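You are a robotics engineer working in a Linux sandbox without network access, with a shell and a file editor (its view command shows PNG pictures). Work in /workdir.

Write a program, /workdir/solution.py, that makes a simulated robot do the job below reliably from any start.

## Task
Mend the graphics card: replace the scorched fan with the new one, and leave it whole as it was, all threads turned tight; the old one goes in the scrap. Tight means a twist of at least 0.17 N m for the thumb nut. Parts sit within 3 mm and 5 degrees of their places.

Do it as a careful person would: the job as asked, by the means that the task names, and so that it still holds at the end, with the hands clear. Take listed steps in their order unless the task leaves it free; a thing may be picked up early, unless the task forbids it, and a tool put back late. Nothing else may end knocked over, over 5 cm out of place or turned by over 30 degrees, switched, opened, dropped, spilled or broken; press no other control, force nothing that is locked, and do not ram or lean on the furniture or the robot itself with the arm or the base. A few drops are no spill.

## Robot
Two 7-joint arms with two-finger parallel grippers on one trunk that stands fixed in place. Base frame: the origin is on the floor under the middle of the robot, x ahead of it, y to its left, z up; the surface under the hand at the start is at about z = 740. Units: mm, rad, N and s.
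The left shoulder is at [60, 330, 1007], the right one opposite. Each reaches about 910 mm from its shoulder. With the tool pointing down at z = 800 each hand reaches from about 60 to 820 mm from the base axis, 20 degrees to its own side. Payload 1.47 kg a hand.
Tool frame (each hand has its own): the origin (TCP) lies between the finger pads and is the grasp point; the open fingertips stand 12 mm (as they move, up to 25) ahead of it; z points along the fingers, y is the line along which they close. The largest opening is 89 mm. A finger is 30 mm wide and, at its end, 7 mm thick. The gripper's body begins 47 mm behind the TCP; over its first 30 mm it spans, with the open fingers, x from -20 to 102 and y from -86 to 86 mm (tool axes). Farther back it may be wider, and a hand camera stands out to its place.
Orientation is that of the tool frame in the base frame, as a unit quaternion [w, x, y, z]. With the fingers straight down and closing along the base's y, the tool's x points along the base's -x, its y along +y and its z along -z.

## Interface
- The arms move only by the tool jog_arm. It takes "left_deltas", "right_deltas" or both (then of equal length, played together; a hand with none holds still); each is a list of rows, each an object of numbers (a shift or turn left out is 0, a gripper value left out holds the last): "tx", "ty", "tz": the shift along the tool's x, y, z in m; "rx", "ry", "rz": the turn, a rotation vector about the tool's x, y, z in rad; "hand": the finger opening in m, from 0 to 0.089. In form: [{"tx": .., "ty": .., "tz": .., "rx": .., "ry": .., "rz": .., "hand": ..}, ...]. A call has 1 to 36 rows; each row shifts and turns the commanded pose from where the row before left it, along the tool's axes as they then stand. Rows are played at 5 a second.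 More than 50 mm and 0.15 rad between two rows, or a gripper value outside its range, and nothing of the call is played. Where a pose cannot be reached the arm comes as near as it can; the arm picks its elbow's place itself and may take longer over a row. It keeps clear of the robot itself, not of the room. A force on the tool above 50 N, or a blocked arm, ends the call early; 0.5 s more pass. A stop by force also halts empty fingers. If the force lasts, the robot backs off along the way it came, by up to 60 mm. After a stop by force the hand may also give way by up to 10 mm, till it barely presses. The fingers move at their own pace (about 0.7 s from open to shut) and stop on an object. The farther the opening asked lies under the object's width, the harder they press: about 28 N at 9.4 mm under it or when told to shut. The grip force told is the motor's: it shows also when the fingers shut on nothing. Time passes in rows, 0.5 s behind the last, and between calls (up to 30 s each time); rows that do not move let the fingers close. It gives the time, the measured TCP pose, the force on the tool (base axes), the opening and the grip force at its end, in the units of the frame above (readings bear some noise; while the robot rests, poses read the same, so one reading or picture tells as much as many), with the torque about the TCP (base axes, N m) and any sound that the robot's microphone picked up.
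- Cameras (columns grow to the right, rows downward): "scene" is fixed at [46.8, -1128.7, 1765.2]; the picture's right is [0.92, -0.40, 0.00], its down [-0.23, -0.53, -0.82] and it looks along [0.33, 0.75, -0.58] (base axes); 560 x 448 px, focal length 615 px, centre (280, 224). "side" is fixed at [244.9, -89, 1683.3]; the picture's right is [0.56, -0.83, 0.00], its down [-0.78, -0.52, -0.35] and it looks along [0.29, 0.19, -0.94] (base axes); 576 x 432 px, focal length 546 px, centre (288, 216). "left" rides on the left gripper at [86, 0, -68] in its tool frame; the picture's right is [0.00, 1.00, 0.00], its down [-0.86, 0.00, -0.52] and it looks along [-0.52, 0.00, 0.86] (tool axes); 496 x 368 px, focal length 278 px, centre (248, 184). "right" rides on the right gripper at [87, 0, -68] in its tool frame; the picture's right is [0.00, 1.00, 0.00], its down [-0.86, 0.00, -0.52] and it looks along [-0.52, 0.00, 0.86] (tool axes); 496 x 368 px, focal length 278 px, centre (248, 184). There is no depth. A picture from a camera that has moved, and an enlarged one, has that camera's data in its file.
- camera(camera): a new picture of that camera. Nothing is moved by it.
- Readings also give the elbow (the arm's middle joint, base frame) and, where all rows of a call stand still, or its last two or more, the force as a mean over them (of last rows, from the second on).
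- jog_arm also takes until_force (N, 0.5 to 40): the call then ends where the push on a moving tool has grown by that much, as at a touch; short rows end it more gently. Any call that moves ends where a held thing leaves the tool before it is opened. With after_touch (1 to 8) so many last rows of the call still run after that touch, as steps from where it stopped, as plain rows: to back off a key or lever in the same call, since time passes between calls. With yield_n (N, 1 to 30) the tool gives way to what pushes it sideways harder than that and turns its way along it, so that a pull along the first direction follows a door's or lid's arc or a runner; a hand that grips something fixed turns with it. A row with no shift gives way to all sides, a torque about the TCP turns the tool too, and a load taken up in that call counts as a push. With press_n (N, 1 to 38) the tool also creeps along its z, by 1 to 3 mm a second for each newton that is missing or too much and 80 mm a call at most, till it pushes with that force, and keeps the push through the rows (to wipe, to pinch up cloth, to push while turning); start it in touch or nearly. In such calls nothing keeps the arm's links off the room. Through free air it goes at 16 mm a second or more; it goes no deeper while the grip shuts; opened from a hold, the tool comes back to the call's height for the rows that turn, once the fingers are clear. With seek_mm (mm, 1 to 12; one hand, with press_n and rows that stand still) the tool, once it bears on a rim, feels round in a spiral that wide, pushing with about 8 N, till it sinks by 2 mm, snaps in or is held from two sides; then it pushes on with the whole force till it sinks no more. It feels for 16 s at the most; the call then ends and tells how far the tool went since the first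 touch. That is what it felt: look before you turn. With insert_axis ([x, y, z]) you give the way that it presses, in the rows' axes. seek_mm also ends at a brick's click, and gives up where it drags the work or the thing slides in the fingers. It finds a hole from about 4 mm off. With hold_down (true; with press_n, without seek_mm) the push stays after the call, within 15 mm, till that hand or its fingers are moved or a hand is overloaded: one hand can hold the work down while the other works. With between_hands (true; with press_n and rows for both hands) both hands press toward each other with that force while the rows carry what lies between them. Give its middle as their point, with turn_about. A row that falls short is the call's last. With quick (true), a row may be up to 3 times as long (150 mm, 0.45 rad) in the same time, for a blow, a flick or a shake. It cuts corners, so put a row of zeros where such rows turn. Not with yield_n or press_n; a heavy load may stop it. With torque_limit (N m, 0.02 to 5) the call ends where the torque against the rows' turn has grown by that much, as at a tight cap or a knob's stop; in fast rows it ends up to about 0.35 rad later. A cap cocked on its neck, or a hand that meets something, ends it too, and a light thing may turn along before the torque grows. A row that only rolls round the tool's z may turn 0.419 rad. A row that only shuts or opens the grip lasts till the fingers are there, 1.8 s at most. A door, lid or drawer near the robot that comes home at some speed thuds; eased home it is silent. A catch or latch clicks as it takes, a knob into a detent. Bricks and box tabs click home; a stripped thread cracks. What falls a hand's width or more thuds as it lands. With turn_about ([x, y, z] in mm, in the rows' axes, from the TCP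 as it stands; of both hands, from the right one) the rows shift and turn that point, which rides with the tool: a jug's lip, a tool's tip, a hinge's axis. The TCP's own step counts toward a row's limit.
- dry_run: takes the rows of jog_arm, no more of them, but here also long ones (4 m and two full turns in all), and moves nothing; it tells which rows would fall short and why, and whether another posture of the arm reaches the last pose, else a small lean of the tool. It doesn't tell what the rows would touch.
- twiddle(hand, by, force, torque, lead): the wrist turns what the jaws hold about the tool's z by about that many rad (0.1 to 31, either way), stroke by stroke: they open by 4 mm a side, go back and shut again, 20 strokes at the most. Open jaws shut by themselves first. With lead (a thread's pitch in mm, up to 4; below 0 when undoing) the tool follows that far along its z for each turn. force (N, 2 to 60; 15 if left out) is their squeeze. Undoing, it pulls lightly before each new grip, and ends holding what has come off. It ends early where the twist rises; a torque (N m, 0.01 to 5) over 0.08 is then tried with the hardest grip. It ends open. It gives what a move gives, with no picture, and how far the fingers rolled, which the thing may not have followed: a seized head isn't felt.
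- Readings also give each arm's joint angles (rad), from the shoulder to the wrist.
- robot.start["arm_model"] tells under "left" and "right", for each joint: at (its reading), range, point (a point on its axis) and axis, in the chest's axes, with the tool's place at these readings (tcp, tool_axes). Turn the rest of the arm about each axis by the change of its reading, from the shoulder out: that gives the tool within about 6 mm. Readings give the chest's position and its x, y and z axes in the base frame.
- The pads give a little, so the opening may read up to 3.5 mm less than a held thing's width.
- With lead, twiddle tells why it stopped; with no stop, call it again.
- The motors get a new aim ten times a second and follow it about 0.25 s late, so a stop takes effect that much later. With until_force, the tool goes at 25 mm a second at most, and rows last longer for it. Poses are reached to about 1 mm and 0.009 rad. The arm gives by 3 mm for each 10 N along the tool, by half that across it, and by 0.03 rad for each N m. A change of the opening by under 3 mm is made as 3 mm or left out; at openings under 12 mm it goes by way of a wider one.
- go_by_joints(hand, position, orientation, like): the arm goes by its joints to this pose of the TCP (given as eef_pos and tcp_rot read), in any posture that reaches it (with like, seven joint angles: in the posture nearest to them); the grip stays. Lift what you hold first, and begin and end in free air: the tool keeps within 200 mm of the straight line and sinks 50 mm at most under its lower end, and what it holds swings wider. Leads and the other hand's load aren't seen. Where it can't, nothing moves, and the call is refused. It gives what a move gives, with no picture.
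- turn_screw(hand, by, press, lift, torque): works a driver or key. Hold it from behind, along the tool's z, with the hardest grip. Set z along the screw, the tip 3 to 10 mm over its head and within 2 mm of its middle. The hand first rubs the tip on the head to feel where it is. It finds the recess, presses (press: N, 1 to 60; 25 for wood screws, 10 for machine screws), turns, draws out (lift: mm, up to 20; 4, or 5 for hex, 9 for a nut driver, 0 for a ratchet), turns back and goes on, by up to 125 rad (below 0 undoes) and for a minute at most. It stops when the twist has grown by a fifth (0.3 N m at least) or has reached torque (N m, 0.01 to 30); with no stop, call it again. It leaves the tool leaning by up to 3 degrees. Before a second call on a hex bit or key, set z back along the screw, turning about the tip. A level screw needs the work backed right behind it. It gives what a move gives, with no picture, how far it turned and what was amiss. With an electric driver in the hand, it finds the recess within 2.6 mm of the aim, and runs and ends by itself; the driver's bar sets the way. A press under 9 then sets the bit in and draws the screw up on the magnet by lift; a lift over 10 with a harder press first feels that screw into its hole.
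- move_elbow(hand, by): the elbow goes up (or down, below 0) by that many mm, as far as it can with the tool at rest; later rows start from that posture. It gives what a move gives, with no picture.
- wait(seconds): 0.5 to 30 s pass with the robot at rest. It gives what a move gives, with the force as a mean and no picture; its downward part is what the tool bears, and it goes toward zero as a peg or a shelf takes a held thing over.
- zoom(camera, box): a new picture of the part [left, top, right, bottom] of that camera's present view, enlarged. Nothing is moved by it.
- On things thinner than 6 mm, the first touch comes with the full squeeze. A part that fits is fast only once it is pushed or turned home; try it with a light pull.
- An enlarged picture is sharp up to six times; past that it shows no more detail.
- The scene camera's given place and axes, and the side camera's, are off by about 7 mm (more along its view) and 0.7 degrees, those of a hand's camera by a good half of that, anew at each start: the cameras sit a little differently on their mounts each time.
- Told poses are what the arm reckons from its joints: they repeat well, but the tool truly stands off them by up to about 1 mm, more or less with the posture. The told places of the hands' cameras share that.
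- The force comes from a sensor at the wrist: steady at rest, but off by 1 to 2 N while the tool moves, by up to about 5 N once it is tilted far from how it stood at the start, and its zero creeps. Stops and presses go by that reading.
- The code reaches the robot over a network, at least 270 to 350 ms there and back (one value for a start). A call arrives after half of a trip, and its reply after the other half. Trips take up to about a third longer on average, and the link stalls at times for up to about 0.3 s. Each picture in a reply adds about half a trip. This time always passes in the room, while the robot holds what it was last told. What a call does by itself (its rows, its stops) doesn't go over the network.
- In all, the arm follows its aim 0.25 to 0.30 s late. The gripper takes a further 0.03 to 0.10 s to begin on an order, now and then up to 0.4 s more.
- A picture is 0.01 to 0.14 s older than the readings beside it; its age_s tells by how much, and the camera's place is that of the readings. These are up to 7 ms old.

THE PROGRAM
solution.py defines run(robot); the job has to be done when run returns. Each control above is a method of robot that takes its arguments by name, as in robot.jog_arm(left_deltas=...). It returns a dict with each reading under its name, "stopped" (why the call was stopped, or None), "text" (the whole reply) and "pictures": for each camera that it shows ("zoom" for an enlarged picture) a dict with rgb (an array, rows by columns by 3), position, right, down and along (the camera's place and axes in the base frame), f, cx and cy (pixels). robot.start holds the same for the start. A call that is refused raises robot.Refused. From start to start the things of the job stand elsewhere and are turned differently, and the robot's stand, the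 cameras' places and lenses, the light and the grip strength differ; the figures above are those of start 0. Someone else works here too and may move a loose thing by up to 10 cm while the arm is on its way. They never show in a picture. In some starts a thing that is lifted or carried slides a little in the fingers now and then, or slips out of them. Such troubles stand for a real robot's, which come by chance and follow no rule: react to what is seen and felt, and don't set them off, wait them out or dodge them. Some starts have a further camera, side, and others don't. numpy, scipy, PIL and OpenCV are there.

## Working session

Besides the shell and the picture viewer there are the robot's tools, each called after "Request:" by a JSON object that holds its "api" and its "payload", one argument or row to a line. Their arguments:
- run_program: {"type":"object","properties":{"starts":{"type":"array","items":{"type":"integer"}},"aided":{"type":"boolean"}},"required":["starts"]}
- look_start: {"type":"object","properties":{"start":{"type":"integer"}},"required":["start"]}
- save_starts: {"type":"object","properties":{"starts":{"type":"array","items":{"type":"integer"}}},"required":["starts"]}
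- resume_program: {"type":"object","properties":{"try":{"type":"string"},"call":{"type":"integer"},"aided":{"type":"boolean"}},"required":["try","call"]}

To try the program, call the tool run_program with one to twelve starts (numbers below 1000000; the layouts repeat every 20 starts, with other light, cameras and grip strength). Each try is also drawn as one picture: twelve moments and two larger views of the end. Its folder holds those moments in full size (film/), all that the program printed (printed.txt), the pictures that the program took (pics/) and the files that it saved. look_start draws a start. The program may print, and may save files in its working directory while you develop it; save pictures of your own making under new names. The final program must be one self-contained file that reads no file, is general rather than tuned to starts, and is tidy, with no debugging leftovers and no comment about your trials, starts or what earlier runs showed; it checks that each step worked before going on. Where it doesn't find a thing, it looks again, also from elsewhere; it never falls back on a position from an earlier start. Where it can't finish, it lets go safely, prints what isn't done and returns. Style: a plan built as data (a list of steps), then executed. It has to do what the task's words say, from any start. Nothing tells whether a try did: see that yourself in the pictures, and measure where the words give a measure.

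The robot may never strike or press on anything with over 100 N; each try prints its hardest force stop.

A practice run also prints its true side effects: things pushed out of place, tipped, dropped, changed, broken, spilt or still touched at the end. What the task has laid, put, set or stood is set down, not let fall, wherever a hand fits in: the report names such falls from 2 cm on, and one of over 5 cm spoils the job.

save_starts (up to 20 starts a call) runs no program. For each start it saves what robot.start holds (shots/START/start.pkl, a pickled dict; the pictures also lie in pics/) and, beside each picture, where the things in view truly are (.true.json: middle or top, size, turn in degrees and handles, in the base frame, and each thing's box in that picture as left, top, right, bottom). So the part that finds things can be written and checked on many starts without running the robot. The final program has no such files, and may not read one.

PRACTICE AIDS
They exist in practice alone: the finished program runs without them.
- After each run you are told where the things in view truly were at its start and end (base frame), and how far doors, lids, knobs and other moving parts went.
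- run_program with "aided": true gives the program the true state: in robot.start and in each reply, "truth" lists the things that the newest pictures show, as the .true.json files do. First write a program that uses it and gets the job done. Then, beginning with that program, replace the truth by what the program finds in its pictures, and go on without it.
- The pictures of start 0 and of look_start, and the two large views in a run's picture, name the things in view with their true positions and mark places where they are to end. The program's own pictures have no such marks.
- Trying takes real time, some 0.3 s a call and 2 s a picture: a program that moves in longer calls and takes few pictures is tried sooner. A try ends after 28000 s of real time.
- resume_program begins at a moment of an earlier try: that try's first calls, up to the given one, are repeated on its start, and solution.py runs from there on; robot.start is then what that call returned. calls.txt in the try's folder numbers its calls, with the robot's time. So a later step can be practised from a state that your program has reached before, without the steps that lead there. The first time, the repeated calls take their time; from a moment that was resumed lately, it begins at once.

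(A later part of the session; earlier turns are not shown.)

```bash
cd /workdir/dev && cat p3_view.py p4_map.py
```

```text
# ---------------------------------------------------------------- pictures

MOUNT_SCALE = 200.0     # turns in a fit are counted as mm at this distance


def correction(values):
    return moved(*values[:3], turn=values[3:] / MOUNT_SCALE)


def box_corners(xs, ys, zs):
    return np.array([(x, y, z) for x in xs for y in ys for z in zs], float)


def wood_colour(rgb):
    """The commonest warm tint in a picture of the table, with its brightness."""
    smooth = cv2.GaussianBlur(rgb, (0, 0), 1.5).reshape(-1, 3) + 1.0
    red, blue = np.log(smooth[:, 0] / smooth[:, 1]), np.log(smooth[:, 2] / smooth[:, 1])
    warm = (red > 0.02) & (red < 0.45) & (blue < -0.12) & (blue > -0.7) & (smooth[:, 1] > 30)
    if warm.mean() < 0.05:
        raise Setback('the table is not in view')
    return np.median(smooth[warm, 1]) * np.exp([np.median(red[warm]), 0.0, np.median(blue[warm])])


class View:
    """A picture from the hand camera, in colours relative to the wood."""

    def __init__(self, picture, tool, opening, wood, mount):
        self.rgb = np.asarray(picture['rgb'], np.float32) / wood.astype(np.float32)
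        self.told = np.eye(4)
        self.told[:3] = np.array([picture[key] for key in ('right', 'down', 'along', 'position')]).T
        self.f = picture['f']
        self.centre = np.array([picture['cx'], picture['cy']]) - 0.5
        self.tool, self.mount = tool, mount
        self.clear = np.ones(self.rgb.shape[:2], np.uint8)
        self.hide_fingers(opening / 2, 0.7 if mount.any() else 7.0)

    def camera(self, mount=None):
        return self.told @ correction(self.mount if mount is None else mount)

    def project(self, points, mount=None):
        camera = self.camera(mount)
        seen = (points - camera[:3, 3]) @ camera[:3, :3]
        return self.centre + self.f * seen[..., :2] / np.maximum(seen[..., 2:], 1.0)

    def hide(self, points):
        """Marks what lies behind the hull of these points as not seen."""
        outline = cv2.convexHull(np.round(self.project(points)).astype(np.int32))
        cv2.fillConvexPoly(self.clear, outline, 0)

    def hide_fingers(self, half, margin):
        inner, edge = half - margin, 15 + margin
        solids = (box_corners((-edge, edge), (inner, half + 7.5 + margin), (-20, 24.5 + margin)),
                  box_corners((-edge, edge), (inner, half + 14 + margin), (-25, 7 + margin)),
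                  np.vstack([box_corners((-edge, edge + 5), (inner, half + 15 + margin), (margin - 14,)),
                             box_corners((-edge, edge + 5), (0, 0.5 * half + 28 + margin), (-42,))]))
        for solid in solids:
            for side in (1, -1):
                self.hide(apply(self.tool, solid * (1, side, 1)))

    def sample(self, image, pixels, how=cv2.INTER_LINEAR):
        pixels = pixels.astype(np.float32)
        return cv2.remap(image, pixels[..., 0], pixels[..., 1], how)

    def search(self, shape, reach, mount=None):
        """Looks across each edge point, up to reach mm, for the step in colour that it should make.

        Gives which points could be seen, which showed a step, the pixels of the steps, and
        the normals there, scaled to turn pixels into mm.
        """
        camera = self.camera(mount)
        rays = shape.points - camera[:3, 3]
        scale = self.f / np.maximum(rays @ camera[:3, 2], 1.0)
        facing = (shape.normals * rays).sum(1) / np.linalg.norm(rays, axis=1)
        pixels = self.project(shape.points, mount)
        normals = self.project(shape.points + 0.1 * shape.normals, mount) - pixels
        normals /= np.linalg.norm(normals, axis=1, keepdims=True) + 1e-9
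        pace = max(0.5, float(np.median(scale)) / 8)
        count = math.ceil(reach * min(float(np.median(scale)), 20.0) / pace) + 3
        steps = pace * np.arange(-count, count + 1)
        across = pixels[:, None] + steps[None, :, None] * normals[:, None]
        along = 2 * pace * normals[:, None, ::-1] * (1, -1)
        strip = sum(self.sample(self.rgb, across + k * along, cv2.INTER_CUBIC) for k in (-1, 0, 1)) / 3
        profile = (strip * shape.colours[:, None]).sum(2)
        slope = (profile[:, :-4] + profile[:, 1:-3] - profile[:, 3:-1] - profile[:, 4:]) / 2
        best = np.clip(slope.argmax(1), 1, slope.shape[1] - 2)
        before, peak, after = (slope[np.arange(len(best)), best + k] for k in (-1, 0, 1))
        bend = np.minimum(before - 2 * peak + after, -1e-6)
        offsets = steps[best + 2] + pace * np.clip((before - after) / (2 * bend), -1, 1)
        seen = (shape.sides == ALWAYS) | (facing * shape.sides > 0.02)
        seen &= self.sample(self.clear, across, cv2.INTER_NEAREST).all(1)
        return seen, seen & (peak > 0.05), pixels + offsets[:, None] * normals, normals / scale[:, None]


Fit = namedtuple('Fit', 'pose support count mount')

# How far a fit may shift and turn a pose: in its plane, also up and down, or in every way.
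FLAT, LEVEL, LOOSE = np.array([(20, 20, 0, 0, 0, 40), (20, 20, 20, 0, 0, 40), (20, 20, 20, 40, 40, 40)])


def fit(shape, views, pose, freedom, reach=6.0, mount_freedom=None):
    """Moves a shape till its edges lie on those in the views; with mount_freedom the camera moves too.

    Support is the least share, among the views, of visible edge points that found their edge.
    """
    calibrating = mount_freedom is not None
    spread = np.r_[freedom, mount_freedom if calibrating else ()]
    free = spread > 0

    def unpack(values):
        changes = np.zeros(len(spread))
        changes[free] = values
        change = correction(changes[:6])
        result = pose.copy()
        result[:3, :3] = change[:3, :3] @ pose[:3, :3]
        result[:3, 3] += change[:3, 3]
        return result, changes[6:] if calibrating else None

    def misses(values, found):
        current, mount = unpack(values)
        points = apply(current, shape.points)
        return [((view.project(points[hit], mount) - pixels[hit]) * normals[hit]).sum(1)
                for view, (_, hit, pixels, normals) in zip(views, found)]

    values = np.zeros(free.sum())
    for span in [reach / 2 ** k for k in range(4) if reach / 2 ** k > 1.5] + [1.5, 1.2]:
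        current, mount = unpack(values)
        found = [view.search(placed(shape, current), span, mount) for view in views]
        values = least_squares(lambda v: np.concatenate(misses(v, found) + [0.3 * v / spread[free]]), values,
                               loss='cauchy', f_scale=span / 6, max_nfev=25).x
    current, mount = unpack(values)
    found = [view.search(placed(shape, current), 2.5, mount) for view in views]
    good = [int((abs(miss) < 0.7).sum()) for miss in misses(values, found)]
    support = min(count / max(1, seen.sum()) for count, (seen, *_) in zip(good, found))
    return Fit(current, support, sum(good), mount)


def best_fit(shape, views, guesses, freedom, reach):
    return max((fit(shape, views, guess, freedom, reach) for guess in guesses), key=lambda found: found.count)


# ---------------------------------------------------------------- the table from above

CELL = 2.0
GRID = np.dstack(np.meshgrid(np.arange(200.0, 1000.0, CELL), np.arange(-380.0, 700.0, CELL), indexing='ij'))


def surfaces(view):
    """For each surface, a picture that is 1 where it shows, -1 where it does not and 0 where the view is barred."""
    smooth = cv2.GaussianBlur(view.rgb, (0, 0), 1.0) + 0.03
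    light = smooth[..., 1]
    red, blue = np.log(smooth[..., 0] / light), np.log(smooth[..., 2] / light)
    shows = {'wood': (abs(red) < 0.075) & (blue > -0.2) & (blue < 0.12) & (light > 0.25),
             'red': (red > 0.33) & (blue > -0.1),
             'yellow': (blue < -0.4) & (red < 0.33) & (light > 0.45),
             'grey': (blue > 0.12) & (red < 0.05) & (light > 0.3),
             'black': (smooth[..., 0] < 0.48) & (blue > 0.03) & (red < 0.2),
             'brown': (red > 0.075) & (red < 0.4) & (blue < 0.1) & (blue > -0.6) & (light < 1.1)}
    return {name: (2 * where.astype(np.float32) - 1) * view.clear for name, where in shows.items()}


def from_above(views, z):
    """For each surface, a layer per view of the plane at z."""
    layers = {}
    points = np.dstack([GRID, np.full(GRID.shape[:2], z)])
    for view in views:
        pixels = view.project(points)
        for name, shows in surfaces(view).items():
            layers.setdefault(name, []).append(view.sample(shows, pixels))
    return {name: np.array(layer) for name, layer in layers.items()}


def stencil(region, yaw, reach):
    offsets = np.arange(-reach, reach + 1) * CELL
    x, y = np.meshgrid(offsets, offsets, indexing='ij')
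    return region(x * math.cos(yaw) + y * math.sin(yaw), y * math.cos(yaw) - x * math.sin(yaw))


def cells_of(region, pose):
    local = (GRID - pose[:2, 3]) @ level(0, 0, 0, yaw_of(pose))[:2, :2]
    return region(local[..., 0], local[..., 1])


def match(look, views, z, bias=0.0, yaw_near=0.0):
    """The likeliest pose of a part that stands on the plane at z, and its score from -1 to 1."""
    layers = from_above(views, z + look.height)
    shown = {name: layers[name].sum(0) / np.maximum(1, abs(layers[name]).sum(0)) for name, *_ in look.regions}
    best = (-np.inf, None, None)
    for yaw in np.arange(0, look.symmetry, 0.07) if look.symmetry else [0.0]:
        kernels = {}
        for name, sign, region in look.regions:
            inside = stencil(region, yaw, 75).astype(np.float32)
            kernels[name] = kernels.get(name, 0) + sign * inside / inside.sum() / len(look.regions)
        score = sum(cv2.filter2D(shown[name], -1, kernel, borderType=cv2.BORDER_CONSTANT)
                    for name, kernel in kernels.items())
        merit = cv2.GaussianBlur(score, (0, 0), 1.0) + bias
        cell = np.unravel_index(merit.argmax(), merit.shape)
        if merit[cell] > best[0]:
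            turn = yaw_near + (wrapped(yaw - yaw_near, look.symmetry) if look.symmetry else 0.0)
            best = merit[cell], level(*GRID[cell], z, turn), float(score[cell])
    return best[1:]


def match_in_space(look, views, guess, table):
    """The likeliest pose near guess of a part that may lie on other things, and its score from -1 to 1."""
    points, pictures = [], []
    for name, sign, region in look.regions:
        inside = CELL * (np.argwhere(stencil(region, 0.0, 75)) - 75)
        chosen = inside[np.random.default_rng(0).choice(len(inside), 120)]
        points.append(np.c_[chosen, np.zeros(120)] @ upright(guess)[:3, :3].T)
        pictures.append([sign * cv2.GaussianBlur(surfaces(view)[name], (0, 0), 2.0) for view in views])

    def mismatch(values):
        turns = Rotation.from_rotvec(values[3:].T).as_matrix().transpose(0, 2, 1)
        return -np.mean([view.sample(picture, view.project(spots @ turns + values[:3].T[:, None])).mean(1)
                         for spots, shown in zip(points, pictures) for view, picture in zip(views, shown)], axis=0)

    x, y, twist = *guess[:2, 3], 0.4 if look.symmetry else 0.001
    bounds = [(x - 25, x + 25), (y - 25, y + 25), (table + look.height - 5, table + look.height + CARD_TOP),
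              (-0.6, 0.6), (-0.6, 0.6), (-twist, twist)]
    best = differential_evolution(mismatch, bounds, popsize=25, maxiter=70, tol=0.002, seed=0, polish=False,
                                  vectorized=True, updating='deferred')
    return moved(*best.x[:3], turn=best.x[3:]) @ level(0, 0, -look.height, yaw_of(guess)), -best.fun


def distance_to(cells):
    return cv2.distanceTransform((~cells).astype(np.uint8), cv2.DIST_L2, 5) * CELL


def bare_wood(views, z):
    wood = (from_above(views, z)['wood'].max(0) > 0.3).astype(np.uint8)
    wood = cv2.morphologyEx(wood, cv2.MORPH_OPEN, np.ones((3, 3), np.uint8))
    wood = cv2.morphologyEx(wood, cv2.MORPH_CLOSE, np.ones((5, 5), np.uint8))
    count, labels, stats, _ = cv2.connectedComponentsWithStats(wood)
    if count < 2:
        raise Setback('the table is not in view')
    return labels == 1 + stats[1:, cv2.CC_STAT_AREA].argmax()


class Room:
    """The tall things round the work: the wall at the table's left edge, and the leaflets that lean away."""
    HAND = np.vstack([box_corners((-20, 20), (-86, 86), (-47,)), box_corners((102,), (-35, 35), (-47,))])
    LEAN = 0.45

    def __init__(self, wood, table):
        self.table = table
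        self.front, self.wall = np.percentile(GRID[wood][:, 0], 0.5), np.percentile(GRID[wood][:, 1], 99.7)
        wide = (distance_to(wood) > 75) & (GRID[..., 0] > self.front + 140)
        tall = distance_to(wide) <= 75
        self.gap = distance_to(tall) - distance_to(~tall)
        self.off_table = (self.gap < 6) | (GRID[..., 0] < self.front) | (GRID[..., 1] > self.wall)

    def clearance(self, tool):
        corners = apply(tool, self.HAND)
        cells = np.clip(((corners[:, :2] - GRID[0, 0]) / CELL).astype(int), 0, np.array(self.gap.shape) - 1)
        behind = self.gap[cells[:, 0], cells[:, 1]] + self.LEAN * (corners[:, 2] - self.table)
        return float(min(behind.min(), self.wall - corners[:, 1].max()))
```

```bash
cd /workdir/dev && cat p5_arm.py p7_plan.py dbg.py build.py
```

```text
# ---------------------------------------------------------------- the arm

TIP = 24.5      # the fingertips, ahead of the TCP


def pose_in(reply, hand):
    w, x, y, z = reply[hand + '_tcp_rot']
    return moved(*reply[hand + '_eef_pos'], turn=Rotation.from_quat([x, y, z, w]).as_rotvec())


def blend(a, b, share):
    shift, turn = between(a, b)
    return a @ moved(*(share * shift), turn=share * turn)


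def rows_between(a, b, pace):
    """Rows for a straight move at pace mm a row."""
    shift, turn = between(a, b)
    count = max(1, math.ceil(np.linalg.norm(shift) / pace), math.ceil(np.linalg.norm(turn) / 0.14))
    steps = [between(blend(a, b, k / count), blend(a, b, (k + 1) / count)) for k in range(count)]
    return [dict(zip(('tx', 'ty', 'tz', 'rx', 'ry', 'rz'), map(float, (*(s / 1000), *t)))) for s, t in steps]


def grip_row(opening):
    return {'hand': opening / 1000}


class Arm:
    """The left arm. `aim` is the pose it was told, from which rows count; `at` is the pose it reads."""
    ELBOW_LEAN = 0.45       # the elbow is kept leaning in, away from the wall
    POSTURES = {1: (1.4, 0.45, -1.0, 2.2, 0.4, 0.8, 0.0), -1: (-1.0, -0.5, 1.0, 2.2, 0.4, 0.8, 0.0)}

    def __init__(self, robot):
        self.robot = robot
        self.model = {key: np.array(value) for key, value in robot.start['arm_model']['left'].items()}
        self.chest = np.array(robot.start['chest position'], float)
        points = self.model['point']
        self.shoulder = points[0] + self.chest
        tool_axis = self.model['tool_axes'][2]
        self.hand_length = float((self.model['tcp'] - points[5]) @ tool_axis)
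        self.reach = (np.linalg.norm(points[3] - points[1]) + np.linalg.norm(points[5] - points[3])
                      + np.linalg.norm(np.cross(points[6] - points[5], tool_axis)))
        self.note(robot.start)
        self.aim = self.at

    def note(self, reply):
        self.reply = reply
        self.at = pose_in(reply, 'left')
        self.width = reply['left_grip_width']
        self.joints = np.array(reply['left_joint angles'])

    def call(self, control, **arguments):
        try:
            reply = getattr(self.robot, control)(**arguments)
        except self.robot.Refused as refusal:
            raise Setback(f'{control} was refused: {refusal}') from refusal
        if 'left_eef_pos' in reply:
            self.note(reply)
        return reply

    def spare_reach(self, tool):
        return float(self.reach - np.linalg.norm(apply(tool, (0, 0, -self.hand_length)) - self.shoulder))

    def forward(self, joints):
        """The tool's pose and the elbow's axis at these joint angles."""
        chain, axes = moved(*self.chest), []
        for point, axis, change in zip(self.model['point'], self.model['axis'], joints - self.model['at']):
            axes.append(chain[:3, :3] @ axis)
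            joint = moved(turn=axis * change)
            joint[:3, 3] = point - joint[:3, :3] @ point
            chain = chain @ joint
        tool = moved(*self.model['tcp'])
        tool[:3, :3] = self.model['tool_axes'].T
        return chain @ tool, axes[3]

    def solve(self, goal, branch):
        seed = np.array(self.POSTURES[branch])
        low, high = self.model['range'].T + [[0.05], [-0.05]]
        low[1], high[1] = (0.1, high[1]) if branch > 0 else (low[1], -0.1)

        def misses(joints):
            tool, elbow_axis = self.forward(joints)
            shift, turn = between(goal, tool)
            return np.r_[shift, 200 * turn, 20 * (elbow_axis[2] - self.ELBOW_LEAN), 0.1 * (joints - seed)]

        return least_squares(misses, seed, bounds=(low, high), max_nfev=60).x

    def fly(self, goal, floor=None, branch=1):
        """Goes by the joints, in shorter hops where the TCP would sink under floor."""
        joints = self.solve(goal, branch)
        if floor is not None and apart(self.aim, goal) > 40 and any(
                self.forward(self.joints + share * (joints - self.joints))[0][2, 3] < floor for share in (0.3, 0.5, 0.7)):
            self.fly(blend(self.aim, goal, 0.5), floor)
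            self.fly(goal, floor)
            return
        x, y, z, w = Rotation.from_matrix(goal[:3, :3]).as_quat().tolist()
        reply = self.call('go_by_joints', hand='left', position=goal[:3, 3].tolist(),
                          orientation=[w, x, y, z], like=joints.tolist())
        self.aim = self.at if reply['stopped'] else goal
        if reply['stopped']:
            raise Setback(f"the arm was stopped: {reply['stopped']}")

    def play(self, rows, **options):
        """Plays rows; tells whether they were stopped."""
        for first in range(0, len(rows), 36):
            batch = rows[first:first + 36]
            stopped = self.call('jog_arm', left_deltas=batch, **options)['stopped']
            for row in batch:
                self.aim = self.aim @ moved(*(1000 * row.get(key, 0.0) for key in ('tx', 'ty', 'tz')),
                                            turn=[row.get(key, 0.0) for key in ('rx', 'ry', 'rz')])
            if stopped or np.linalg.norm(self.aim[:3, 3] - self.at[:3, 3]) > 6:
                self.aim = self.at
                return True
        return False

    def glide(self, goal, pace=25.0):
        if self.play(rows_between(self.aim, goal, pace)):
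            raise Setback(f"the arm did not get there: {self.reply['stopped']}")

    def feel(self, goal, pace, force=2.5):
        """Moves toward goal till it touches something; tells whether it did."""
        start = self.aim
        touched = self.play(rows_between(start, goal, pace), until_force=force)
        if touched:
            way = goal[:3, 3] - start[:3, 3]
            self.aim = blend(start, goal, float((self.at[:3, 3] - start[:3, 3]) @ way / (way @ way)))
        return touched

    def set_opening(self, opening):
        self.play([grip_row(opening), {}])

    def lift_force(self):
        return self.reply.get('left_mean force', self.reply['left_wrist_force'])[2]


# ---------------------------------------------------------------- the plan

Step = namedtuple('Step', 'what action arguments', defaults=((),))
PLAN = [
    Step('move the idle arm out of the way', Job.get_ready),
    Step('look over the table', Job.map_room),
    Step('bring the card within reach', Job.draw_card_nearer),
    Step('find where the hand camera sits', Job.calibrate),
    Step('map the table', Job.map_room),
    Step('find the new fan', Job.find_lost_parts),
    Step('take off the near thumb nut', Job.take_off_nut, ('near nut',)),
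    Step('take off the far thumb nut', Job.take_off_nut, ('far nut',)),
    Step('take off the shroud', Job.take_off_shroud),
    Step('put the scorched fan in the scrap', Job.scrap_old_fan),
    Step('fit the new fan', Job.fit_part, ('new fan',)),
    Step('put the shroud back', Job.fit_part, ('shroud',)),
    Step('screw the near thumb nut tight', Job.refit_nut, ('near nut',)),
    Step('screw the far thumb nut tight', Job.refit_nut, ('far nut',)),
    Step('see that the scorched fan still lies in the scrap', Job.scrap_old_fan),
    Step('take the hand away', Job.withdraw),
]
ATTEMPTS = 4


def carry_out(job, step):
    """Tries a step till it works; tells whether it did."""
    for attempt in range(ATTEMPTS):
        try:
            if attempt:
                job.recover()
            step.action(job, *step.arguments)
            return True
        except Setback as setback:
            LOG('SETBACK', setback)
            print(f'While trying to {step.what}: {setback}.')
    return False


def run(robot):
    job = Job(robot)
    for index, step in enumerate(PLAN):
        LOG('STEP', step.what)
        if not carry_out(job, step):
            try:
                job.give_up()
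            except Setback as setback:
                print(f'While letting go: {setback}.')
            print('Not done: ' + '; '.join(left.what for left in PLAN[index:]) + '.')
            return
    print('Done: the new fan is in, both nuts are tight and the scorched fan is in the scrap.')


# ---------------------------------------------------------------- development logging
import pickle
_LINES = []
_STATE = {'n': 0, 't': 0.0}
def LOG(*a):
    _LINES.append(f"   [{_STATE['n']} {_STATE['t']:.0f}s] " + ' '.join(str(x) for x in a))
_call = Arm.call
_VIEWS = []
def _logged(self, control, **k):
    r0 = _call(self, control, **k)
    r = {**self.reply, 'stopped': None, **r0}
    _STATE['n'] += 1; _STATE['t'] = r['time_s']
    rows = k.get('left_deltas', [])
    opts = {a: b for a, b in k.items() if a in ('until_force', 'torque_limit', 'by', 'torque')}
    _, ax = self.forward(self.joints)
    house = r['left_elbow'][1] + 130 * ax[1]
    extra = [l for l in r['text'].split('\n') if l and not l.startswith(('left', 'right', 'chest', 'time_s', 'hardest', 'stops so', 'stopped', 'truth', 'picture'))]
    _LINES.append(f"{_STATE['n']} {r['time_s']:.1f} {control} {len(rows)} {opts} p={r['left_eef_pos']} h={math.degrees(yaw_of(self.at)):.1f} w={r['left_grip_width']} f={r['left_wrist_force']} house={house:.0f} {(r['stopped'] or '')[:90]} {' '.join(extra)[:200] if control not in ('camera', 'zoom') else ''}")
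    if control in ('camera', 'zoom') and r.get('truth'):
        _LINES.append('      truth ' + '; '.join(f"{t['name'].split()[-1][:4] if t['name'][:4]!='scor' else 'old'} {' '.join('%.0f'%v for v in t.get('centre', t.get('top')))} y{t.get('yaw'):.0f} t{t.get('tilt', '')}" for t in r['truth'] if t['name'] in ('thumb nut', 'graphics card', 'fan', 'scorched fan', 'fan shroud', 'scrap tray')))
    job = _JOBS[-1] if _JOBS else None
    if job is not None and getattr(job, 'held', None) and r0.get('truth'):
        name = {'old fan': 'scorched fan', 'new fan': 'fan', 'shroud': 'fan shroud'}.get(job.held.name, 'thumb nut')
        half = {'fan shroud': 18, 'thumb nut': 8}.get(name, 10.3)
        guess = apply(self.at @ job.hold, (0, 0, half))
        ts = [t for t in r0['truth'] if t['name'] == name]
        if ts:
            t = min(ts, key=lambda t: np.linalg.norm(t['centre'] - guess))
            _LINES.append(f"      held {job.held.name} off {np.round((t['centre'] - guess) @ self.at[:3, :3], 1)} tilt {t.get('tilt')} yaw {wrapped(t['yaw'] - math.degrees(yaw_of(self.at)), 360):.0f}")
    return r0
Arm.call = _logged
_vinit = View.__init__
def _vlog(self, picture, tool, opening, wood, mount):
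    _vinit(self, picture, tool, opening, wood, mount)
    _VIEWS.append(dict(n=_STATE['n'], picture=dict(picture, rgb=cv2.imencode('.png', np.asarray(picture['rgb']))[1]), tool=tool, opening=opening, wood=wood, mount=mount))
    self.n = _STATE['n']
View.__init__ = _vlog
_FITS = []
_fit = fit
def fit(shape, views, pose, freedom, reach=6.0, mount_freedom=None):
    f = _fit(shape, views, pose, freedom, reach, mount_freedom)
    _FITS.append(dict(n=[v.n for v in views], shape=tuple(shape), guess=pose, freedom=freedom, reach=reach, result=tuple(f)))
    return f
_JOBS = []
_STATES = {}
_jinit = Job.__init__
def _jlog(self, robot):
    _jinit(self, robot); _JOBS.append(self)
Job.__init__ = _jlog
def _snapshot(job):
    d = {k: v for k, v in job.__dict__.items() if k not in ('robot', 'arm', 'parts', 'held', 'room', 'last_view')}
    d['parts'] = {n: {k: v for k, v in p.__dict__.items() if k != 'kind'} for n, p in job.parts.items()}
    d['room'] = job.room and job.room.__dict__
    d['aim'] = job.arm.aim
    return pickle.dumps(d)
def _wrap(i, step):
    def action(job, *a):
        _STATES.setdefault(_STATE['n'], (i, _snapshot(job)))
        return step.action(job, *a)
    return step._replace(action=action)
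PLAN[:] = [_wrap(i, s) for i, s in enumerate(PLAN)]
_run = run
def run(robot):
    try:
        _run(robot)
    except Exception:
        import traceback; LOG(traceback.format_exc()); print(traceback.format_exc()[-900:])
    finally:
        open('log.txt', 'w').write('\n'.join(_LINES) + '\n')
        import zlib
        open('dump.bin', 'wb').write(zlib.compress(pickle.dumps(dict(views=_VIEWS, fits=_FITS, states=_STATES)), 1))
import sys,re,zlib,pickle,base64
parts=['p1_head.py','p2_shapes.py','p3_view.py','p4_map.py','p5_arm.py','p6_job.py','p7_plan.py']
def source(): return ''.join(open('/workdir/dev/'+f).read() for f in parts)
if __name__=='__main__':
    s=source()
    if sys.argv[1:2]==['final']:
        s=''.join(l for l in s.splitlines(True) if not l.strip().startswith('LOG('))
    else:
        s+=open('/workdir/dev/dbg.py').read()
        if len(sys.argv)>2:   # resume: run folder, call number
            st=pickle.loads(zlib.decompress(open(f'/workdir/runs/{sys.argv[1]}/dump.bin','rb').read()))['states']
            n=int(sys.argv[2]); i,blob=st[n]
            s+=f'''
import zlib, base64
_D = pickle.loads(zlib.decompress(base64.b64decode({base64.b64encode(zlib.compress(blob))!r})))
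_STATE['n'] = {n}
del PLAN[:{i}]
{"del PLAN[%s:]"%sys.argv[3] if len(sys.argv)>3 else ""}
def _jres(self, robot):
    _jlog(self, robot)
    for k, v in _D.items():
        if k == 'parts':
            for n, p in v.items(): self.parts[n].__dict__.update(p)
        elif k == 'room':
            self.room = v and Room.__new__(Room)
            if v: self.room.__dict__.update(v)
        elif k == 'aim': self.arm.aim = v
        else: setattr(self, k, v)
Job.__init__ = _jres
'''
    open('/workdir/solution.py','w').write(s)
    compile(s,'solution.py','exec')
    print('built',len(s.splitlines()),'lines')
```

```bash
cd /workdir/dev && sed -n 1,370p p6_job.py
```

```text
# ---------------------------------------------------------------- the job

TABLE = 740.0
HOME, INWARD = (520, 260), (480, -60)
OVERVIEWS = [HOME, (620, 140), (490, -10)]
FURTHER_OVERVIEWS = [(600, -130), (400, 100), (410, 330), (640, 330)]
CLOSE_LOOKS = [(-100, 55), (-25, 0), (-100, -55)]
CALIBRATION_VIEWS = [(-0.3, 230, -10), (-1.6, 150, 20), (-0.3, 112, 35), (1.0, 150, 20)]    # heading, height, back
PITCHES = np.arange(0.0, 0.46, 0.05)
PROBES = [(0, 0), (1, 0), (-1, 0), (0, 1), (0, -1), (1, 1), (-1, -1), (1, -1), (-1, 1), (2, 0), (-2, 0), (0, 2), (0, -2)]
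STROKE = 0.415      # the fingers may turn a nut this far each way before they meet the shroud's grip
TIGHT = 0.25        # N m
TIGHTEN, UNDO = 1, -1


class Part:
    """A part of the card. `place` is 'card', 'table', 'hand', 'tray' or 'lost'."""

    def __init__(self, name, kind, seat, place):
        self.name, self.kind, self.seat, self.place = name, kind, seat, place
        self.at = None


class Job:
    def __init__(self, robot):
        self.arm = Arm(robot)
        self.table, self.mount = TABLE, np.zeros(6)
        self.wood = self.room = self.free = self.card = self.tray = self.held = self.hold = None
        self.parts = {part.name: part for part in (
            Part('near nut', NUT, moved(0, -STUD_AT, NUT_SEAT), 'card'),
            Part('far nut', NUT, moved(0, STUD_AT, NUT_SEAT), 'card'),
            Part('shroud', SHROUD, moved(0, 0, SHROUD_SEAT), 'card'),
            Part('old fan', OLD_FAN, None, 'card'),
            Part('new fan', NEW_FAN, None, 'lost'))}

    def on_card(self, name):
        return self.parts[name].place == 'card'

    def seat_of(self, part):
        return self.card @ part.seat

    # ------------------------------------------------------------ moving about

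    def rise(self):
        """Goes straight up till the fingertips, and what they hold, are higher than the card."""
        below = TIP + 5
        if self.held:
            underside = apply(self.arm.aim @ self.hold, self.held.kind.edges.points * (1, 1, 0))
            below = max(TIP, self.arm.aim[2, 3] - underside[:, 2].min())
        height = self.table + CARD_TOP + 5 + below
        if self.arm.aim[2, 3] < height - 1:
            self.arm.glide(raised(self.arm.aim, height - self.arm.aim[2, 3]), 10)
        return height

    def travel(self, goal):
        """Goes up, across and down; a nut, which would roll if it fell, is carried slowly."""
        height = self.rise()
        above = raised(goal, max(0.0, height - goal[2, 3]))
        if self.held and self.held.kind is NUT:
            self.arm.glide(above, 14)
        else:
            self.arm.fly(above, floor=height - 3)
        if goal[2, 3] < height - 1:
            self.arm.glide(goal, 10)

    def unease(self, tool):
        """Zero where the hand has room and reach to spare, more where it has not."""
        return max(0.0, 20 - self.room.clearance(tool)) + 2 * max(0.0, 20 - self.arm.spare_reach(tool))

    def eased(self, tool):
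        """The first pose on the way to the table's middle at which the hand has room and reach."""
        way = np.array([*(np.mean(OVERVIEWS, axis=0) - tool[:2, 3]), 0.0])
        return min((shifted(tool, share * way) for share in np.arange(0, 1, 0.04)), key=self.unease)

    @staticmethod
    def grasp(kind, at, heading, pitch=0.0):
        """The tool's pose for holding a part."""
        behind = min(8.0, 30 * pitch)
        z = kind.tips + (15 - behind) * math.sin(pitch)
        return at @ pointing(0, 0, z, heading - yaw_of(at), pitch) @ moved(behind, 0, -TIP)

    @staticmethod
    def across(at):
        """The heading at which the fingers close along the card or the shroud."""
        return wrapped(yaw_of(at) + math.pi / 2)

    def best_heading(self, kind, at, pitch=0.0):
        """The easiest way to turn the hand for a part, and what it costs."""
        away = math.atan2(at[1, 3] - self.arm.shoulder[1], at[0, 3] - self.arm.shoulder[0]) + 0.1
        headings = away + np.arange(-2.0, 1.9, 0.2) if kind.round else [self.across(at)]
        return min((self.unease(self.grasp(kind, at, heading, pitch)) + 4 * abs(heading - away), heading)
                   for heading in headings)[::-1]

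    def best_pitch(self, kind, *places):
        """The least lean of the hand with which it gets to a part in all these places."""
        return min(PITCHES, key=lambda pitch: 40 * pitch + sum(self.best_heading(kind, at, pitch)[1] for at in places))

    # ------------------------------------------------------------ looking

    def view(self):
        picture = self.arm.call('camera', camera='left')['pictures']['left']
        if self.wood is None:
            self.wood = wood_colour(np.asarray(picture['rgb'], np.float32))
        return View(picture, self.arm.at, self.arm.width, self.wood, self.mount)

    def close_view(self, whole, point, size):
        """An enlarged picture of size mm round a point."""
        middle = whole.project(point) + 0.5
        half = whole.f * size / 2 / np.linalg.norm(point - whole.camera()[:3, 3])
        box = [int(round(v)) for v in (*(middle - half), *(middle + half))]
        picture = self.arm.call('zoom', camera='left', box=box)['pictures']['zoom']
        return View(picture, self.arm.at, self.arm.width, self.wood, self.mount)

    def view_from(self, tool, up, back):
        """Looks from above a working pose and a little back from it, so that the camera sees it steeply."""
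        heading = yaw_of(tool)
        self.travel(shifted(tool, (-back * math.cos(heading), -back * math.sin(heading), up)))
        if self.held:
            self.check_width(self.held)
        return self.view()

    def overview(self, x, y, height=320):
        return pointing(x, y, self.table + height, 0.0, 0.5)

    def views_from(self, tools):
        self.rise()
        if self.arm.width > 1:
            self.arm.set_opening(0)
        return [self.view_from(tool, 0, 0) for tool in tools]

    def past_held(self, view):
        """The view without what the held part covers."""
        top = self.held.kind.edges.points * (1.03, 1.03, 1)
        view.hide(apply(self.arm.at @ self.hold, np.vstack([top, top * (1, 1, 0)])))
        return view

    def spot_card(self, views):
        look, height = (SHROUD_LOOK, SHROUD_SEAT) if self.on_card('shroud') else (BARE_CARD_LOOK, 0.0)
        yaw = -math.pi / 2 if self.card is None else yaw_of(self.card)
        at, score = match(look, views, self.table + height, 0.0, yaw)
        LOG('spot card', np.round(at[:2, 3]), round(math.degrees(yaw_of(at))), round(score, 2))
        if score < 0.55:
            return False
        self.card = raised(at, -height)
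        if self.parts['old fan'].seat is None:
            brown = from_above(views, self.table + FAN_SEAT + 10)['brown'].sum(0)
            scorched = max((-FAN_AT, FAN_AT), key=lambda x: brown[cells_of(disc(34, x), self.card)].mean())
            self.parts['old fan'].seat = self.parts['new fan'].seat = moved(scorched, 0, FAN_SEAT)
        return True

    def spot_tray(self, views):
        at, score = match(TRAY_LOOK, views, self.table)
        LOG('spot tray', np.round(at[:2, 3]), round(math.degrees(yaw_of(at))), round(score, 2))
        if score > 0.6:
            self.tray = at
        return score > 0.6

    def survey(self):
        """Looks over the table for the card, the tray and bare wood; from more places if one is missing."""
        views = []
        for places in (OVERVIEWS, FURTHER_OVERVIEWS):
            views += self.views_from([self.overview(*place) for place in places])
            if self.spot_card(views) and self.spot_tray(views):
                self.free = bare_wood(views, self.table)
                return
        raise Setback('the card or the tray is nowhere to be seen')

    def look_alikes(self, part):
        """The cells of the table where a likeness of a part is not that part."""
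        cells = self.room.off_table.copy()
        for other in self.parts.values():
            if other is not part and other.kind is part.kind and other.place != 'lost':
                cells |= cells_of(disc(16), other.at if other.place == 'table' else self.seat_of(other))
        if part.kind is NUT and self.parts['shroud'].place in ('card', 'table'):
            cells |= cells_of(oblong(16, 44), self.card if self.on_card('shroud') else self.parts['shroud'].at)
        if part.kind is NEW_FAN:
            cells |= cells_of(disc(14, -part.seat[0, 3]), self.card)
        return cells

    def inspect(self, part, near):
        """Looks closely from three sides how a part lies near a place; gives its pose, if it is there."""
        kind = part.kind
        views = self.views_from([self.eased(self.overview(*(near[:2, 3] + offset), 150)) for offset in CLOSE_LOOKS])
        bias = -2.0 * self.look_alikes(part) - np.linalg.norm(GRID - near[:2, 3], axis=2) / 500
        guess = max((match(kind.look, views, self.table + z, bias, yaw_of(near)) for z in (0, 16, 32, 48)),
                    key=lambda found: found[1])[0]
        at, score = match_in_space(kind.look, views, guess, self.table)
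        on_table = level(*at[:2, 3], self.table, yaw_of(at))
        flat = fit(kind.close_edges, views, on_table, kind.freedom(FLAT), 6)
        askew = best_fit(kind.close_edges, views, [at, upright(at)], kind.freedom(LOOSE), 6)
        LOG('inspect', part.name, np.round(guess[:3, 3]), np.round(at[:3, 3], 1), round(math.degrees(tilt_of(at)), 1), round(score, 2), 'flat', round(flat.support, 2), flat.count, 'askew', np.round(askew.pose[:3, 3], 1), round(math.degrees(tilt_of(askew.pose)), 1), round(askew.support, 2), askew.count)
        found = flat if flat.count > 0.9 * askew.count else askew
        return found.pose if score > 0.45 and found.support > 0.3 else None

    def find(self, part):
        """Looks for a part where it was last, then wherever the table shows something like it."""
        at = None if part.at is None else self.inspect(part, part.at)
        views, ruled_out = [], self.look_alikes(part)
        for places in (OVERVIEWS, FURTHER_OVERVIEWS, [], []):
            if at is None:
                views += self.views_from([self.overview(*place) for place in places])
                yaw = 0.0 if part.at is None else yaw_of(part.at)
                near = match(part.kind.look, views, self.table, -2.0 * ruled_out, yaw)[0]
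                ruled_out |= cells_of(disc(30), near)
                at = self.inspect(part, near)
        if at is None:
            raise Setback(f'the {part.name} is nowhere to be seen')
        return at

    def card_edges(self):
        if self.on_card('shroud'):
            return placed(SHROUD_EDGES, moved(z=SHROUD_SEAT))
        there = BARE_FAN_EDGES if self.on_card('new fan') else HUB_EDGES if self.on_card('old fan') else STUB_EDGES
        seat = self.parts['old fan'].seat
        return joined(placed(there, seat), placed(BARE_FAN_EDGES, level(0, 0, 0, math.pi) @ seat))

    @staticmethod
    def measure(what, shape, view, guesses, freedom, reach):
        found = best_fit(shape, [view], guesses, freedom, reach)
        LOG('measure', what, np.round(found.pose[:3, 3], 2), round(math.degrees(yaw_of(found.pose)), 2), 'd', np.round(found.pose[:3, 3] - guesses[0][:3, 3], 2), round(found.support, 2), found.count)
        if found.support < 0.5 or found.count < 12:
            raise Setback(f'the {what} is not where it was')
        return found.pose

    def measure_card(self, view):
        guesses = [self.card @ moved(x) for x in (0, -7, 7)]
        self.card = self.measure('card', self.card_edges(), view, guesses, FLAT, 6)

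    def measure_part(self, part, view, guess, reach):
        return self.measure(part.name, part.kind.edges, view, [guess], part.kind.freedom(FLAT), reach)

    def measure_hold(self, view):
        """Finds how the held part lies in the fingers now."""
        kind, guess = self.held.kind, self.arm.at @ self.hold
        if kind is NUT:
            view = self.close_view(view, apply(guess, (0, 0, 9)), 50)
        found = best_fit(kind.close_edges, [view], [raised(guess, z) for z in (0, -4, -8, 3)], kind.freedom(LEVEL), 4)
        LOG('in hand', self.held.name, 'level', np.round((np.linalg.inv(self.arm.at) @ found.pose)[:3, 3], 2), np.round(found.pose[:3, 3] - guess[:3, 3], 2), round(found.support, 2), found.count)
        if kind is not NUT:
            tilted = fit(kind.close_edges, [view], found.pose, kind.freedom(LOOSE), 4)
            LOG('in hand', self.held.name, 'loose', np.round((np.linalg.inv(self.arm.at) @ tilted.pose)[:3, 3], 2), np.round(np.degrees(between(guess, tilted.pose)[1]), 1), round(tilted.support, 2), tilted.count)
            found = tilted if tilted.count > 1.08 * found.count else found
        if found.support < 0.5 or tilt_of(found.pose) > 0.2:
            raise Setback(f'the {self.held.name} slid in the fingers')
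        self.hold = np.linalg.inv(self.arm.at) @ found.pose

    # ------------------------------------------------------------ handling

    def grips(self, part):
        least, most = part.kind.width
        return least < self.arm.width < most

    def check_width(self, part):
        if not self.grips(part):
            raise Setback(f'the {part.name} is not in the fingers')

    def reach_down(self, tool, what, way=(0.0, 0.0, 1.0)):
        """Brings the open fingers to a pose, from that way."""
        self.arm.glide(shifted(tool, 24 * np.array(way)), 12)
        if self.arm.feel(tool, 4, 4) and np.linalg.norm(self.arm.at[:3, 3] - tool[:3, 3]) > 2.5:
            raise Setback(f'the fingers met something on the way to the {what}')

    def take(self, part, at, tool):
        """Closes the fingers on a part, and notes how it lies in them."""
        self.reach_down(tool, part.name, at[:3, 2])
        self.arm.set_opening(0)
        self.check_width(part)
        self.held, self.hold, part.place = part, np.linalg.inv(self.arm.at) @ at, 'hand'
        LOG('hold', part.name, np.round(self.hold[:3, 3], 2), self.arm.width)

    def pick_up(self, part, bound_for):
        """Takes a part from the table, with a lean of the hand that also suits the place it is bound for."""
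        pitch = self.best_pitch(part.kind, part.at, bound_for)
        heading = self.best_heading(part.kind, part.at, pitch)[0]
        self.rise()
        self.arm.set_opening(part.kind.opening)
        view = self.view_from(self.grasp(part.kind, part.at, heading, pitch), 70, 30)
        part.place = 'lost'
        part.at = self.measure_part(part, view, part.at, 10)
        heading = heading if part.kind.round else self.across(part.at)
        self.take(part, part.at, self.grasp(part.kind, part.at, heading, pitch))

    def lift_off(self, by, else_left):
        """Draws the held part straight up; if it is caught, it is put back and left."""
        start = self.arm.aim
        caught = self.arm.feel(raised(start, by), 2.5, 6)
        self.check_width(self.held)
        if caught:
            self.arm.feel(start, 2.5)
            raise Setback(f'the {self.let_go(else_left).name} does not come off')

    def tool_for(self, at, heading=None):
        """The tool's pose that brings the held part to a pose; a round part is turned to suit the hand."""
        tool = at @ np.linalg.inv(self.hold)
        if not self.held.kind.round:
            return tool
        if heading is None:
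            heading = self.best_heading(self.held.kind, at, tilt_of(tool))[0]
        return at @ level(0, 0, 0, heading - yaw_of(tool)) @ np.linalg.inv(self.hold)

    def let_go(self, place):
        part, self.held = self.held, None
        part.at, part.place = upright(self.arm.at @ self.hold), place
        self.arm.set_opening(part.kind.opening)
        return part

    def set_down(self, tool, place):
        """Carries the held part over a pose, lowers it till it stands, and lets go."""
        self.travel(raised(tool, self.rise() - tool[2, 3]))
        self.arm.feel(raised(tool, 15), 5, 4)
        self.check_width(self.held)
        touched = self.arm.feel(raised(tool, -5), 1.5)
        if touched and self.arm.at[2, 3] > tool[2, 3] + 4:
            touched = self.arm.feel(raised(tool, -5), 1.2)
        LOG('set down', self.held.name, np.round(tool[:2, 3]), touched, round(self.arm.at[2, 3] - tool[2, 3], 2))
        self.check_width(self.held)
        if not touched or self.arm.at[2, 3] > tool[2, 3] + 12:
            self.free &= ~cells_of(disc(50), tool)
            raise Setback(f'the {self.held.name} did not come to stand')
        self.let_go(place)

    def free_spot(self, kind, near, keep_clear=False):
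        """The nearest place on bare table where a part can be laid and taken up again."""
        free = self.free & ~cells_of(oblong(225, 130), self.card) & ~cells_of(oblong(135, 135), self.tray) & ~np.array(keep_clear)
        for part in self.parts.values():
            if part.place == 'table':
                free &= ~cells_of(part.kind.footprint(), part.at)
        best = (np.inf, None)
        for margin in (18, 8):
            for heading in (-0.3,) if kind.round else np.arange(-1.6, 1.65, 0.2):
                shape = stencil(kind.footprint(margin), heading - math.pi / 2, 75).astype(np.float32)
                fits = cv2.filter2D(free.astype(np.float32), -1, shape, borderType=cv2.BORDER_CONSTANT) > shape.sum() - 0.5
                spots = GRID[::4, ::4][fits[::4, ::4]]
                costs = np.linalg.norm(spots - near[:2, 3], axis=1) + np.maximum(0, self.room.front + 80 - spots[:, 0])
                costs += 10 * (18 - margin) + (0 if kind.round else 30 * abs(heading - self.across(self.card)))
                for index in np.argsort(costs):
                    if costs[index] >= best[0]:
                        break
                    at = level(*spots[index], self.table, heading - math.pi / 2)
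                    cost = costs[index] + 10 * self.unease(self.grasp(kind, at, heading))
                    if cost < best[0]:
                        best = cost, at
        if best[1] is None:
            raise Setback('there is no room on the table')
        return best[1]

    def park(self, keep_clear=False):
        """Sets the held part down on bare table."""
        part = self.held
        self.set_down(self.tool_for(self.free_spot(part.kind, self.arm.aim, keep_clear)), 'table')
        part.at[2, 3] = self.table

    def aim_at_seat(self, part):
        """Looks at the held part and at its place on the card; gives the tool's pose that joins them."""
        fitting = part.kind.fitting
        tool = self.tool_for(self.seat_of(part), self.across(self.card) + STROKE if part.kind is NUT else None)
        view = self.view_from(tool, fitting.up, fitting.back)
        self.measure_hold(view)
        self.measure_card(self.past_held(view))
        seat = self.seat_of(part)
        if fitting.pin:
            seat = level(*seat[:3, 3], yaw_of(tool))
            close = self.close_view(view, apply(seat, (0, 0, 7)), 40)
            seat = self.measure(f'pin for the {part.name}', fitting.pin, close, [seat], part.kind.freedom(FLAT), 3)
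        return self.tool_for(raised(seat, fitting.rest), yaw_of(tool))

    def probe(self, part, tool, offsets):
        """Lowers the held part at each of these offsets in turn; tells whether it went over its pin."""
        fitting = part.kind.fitting
        hover = fitting.depth + 3
```

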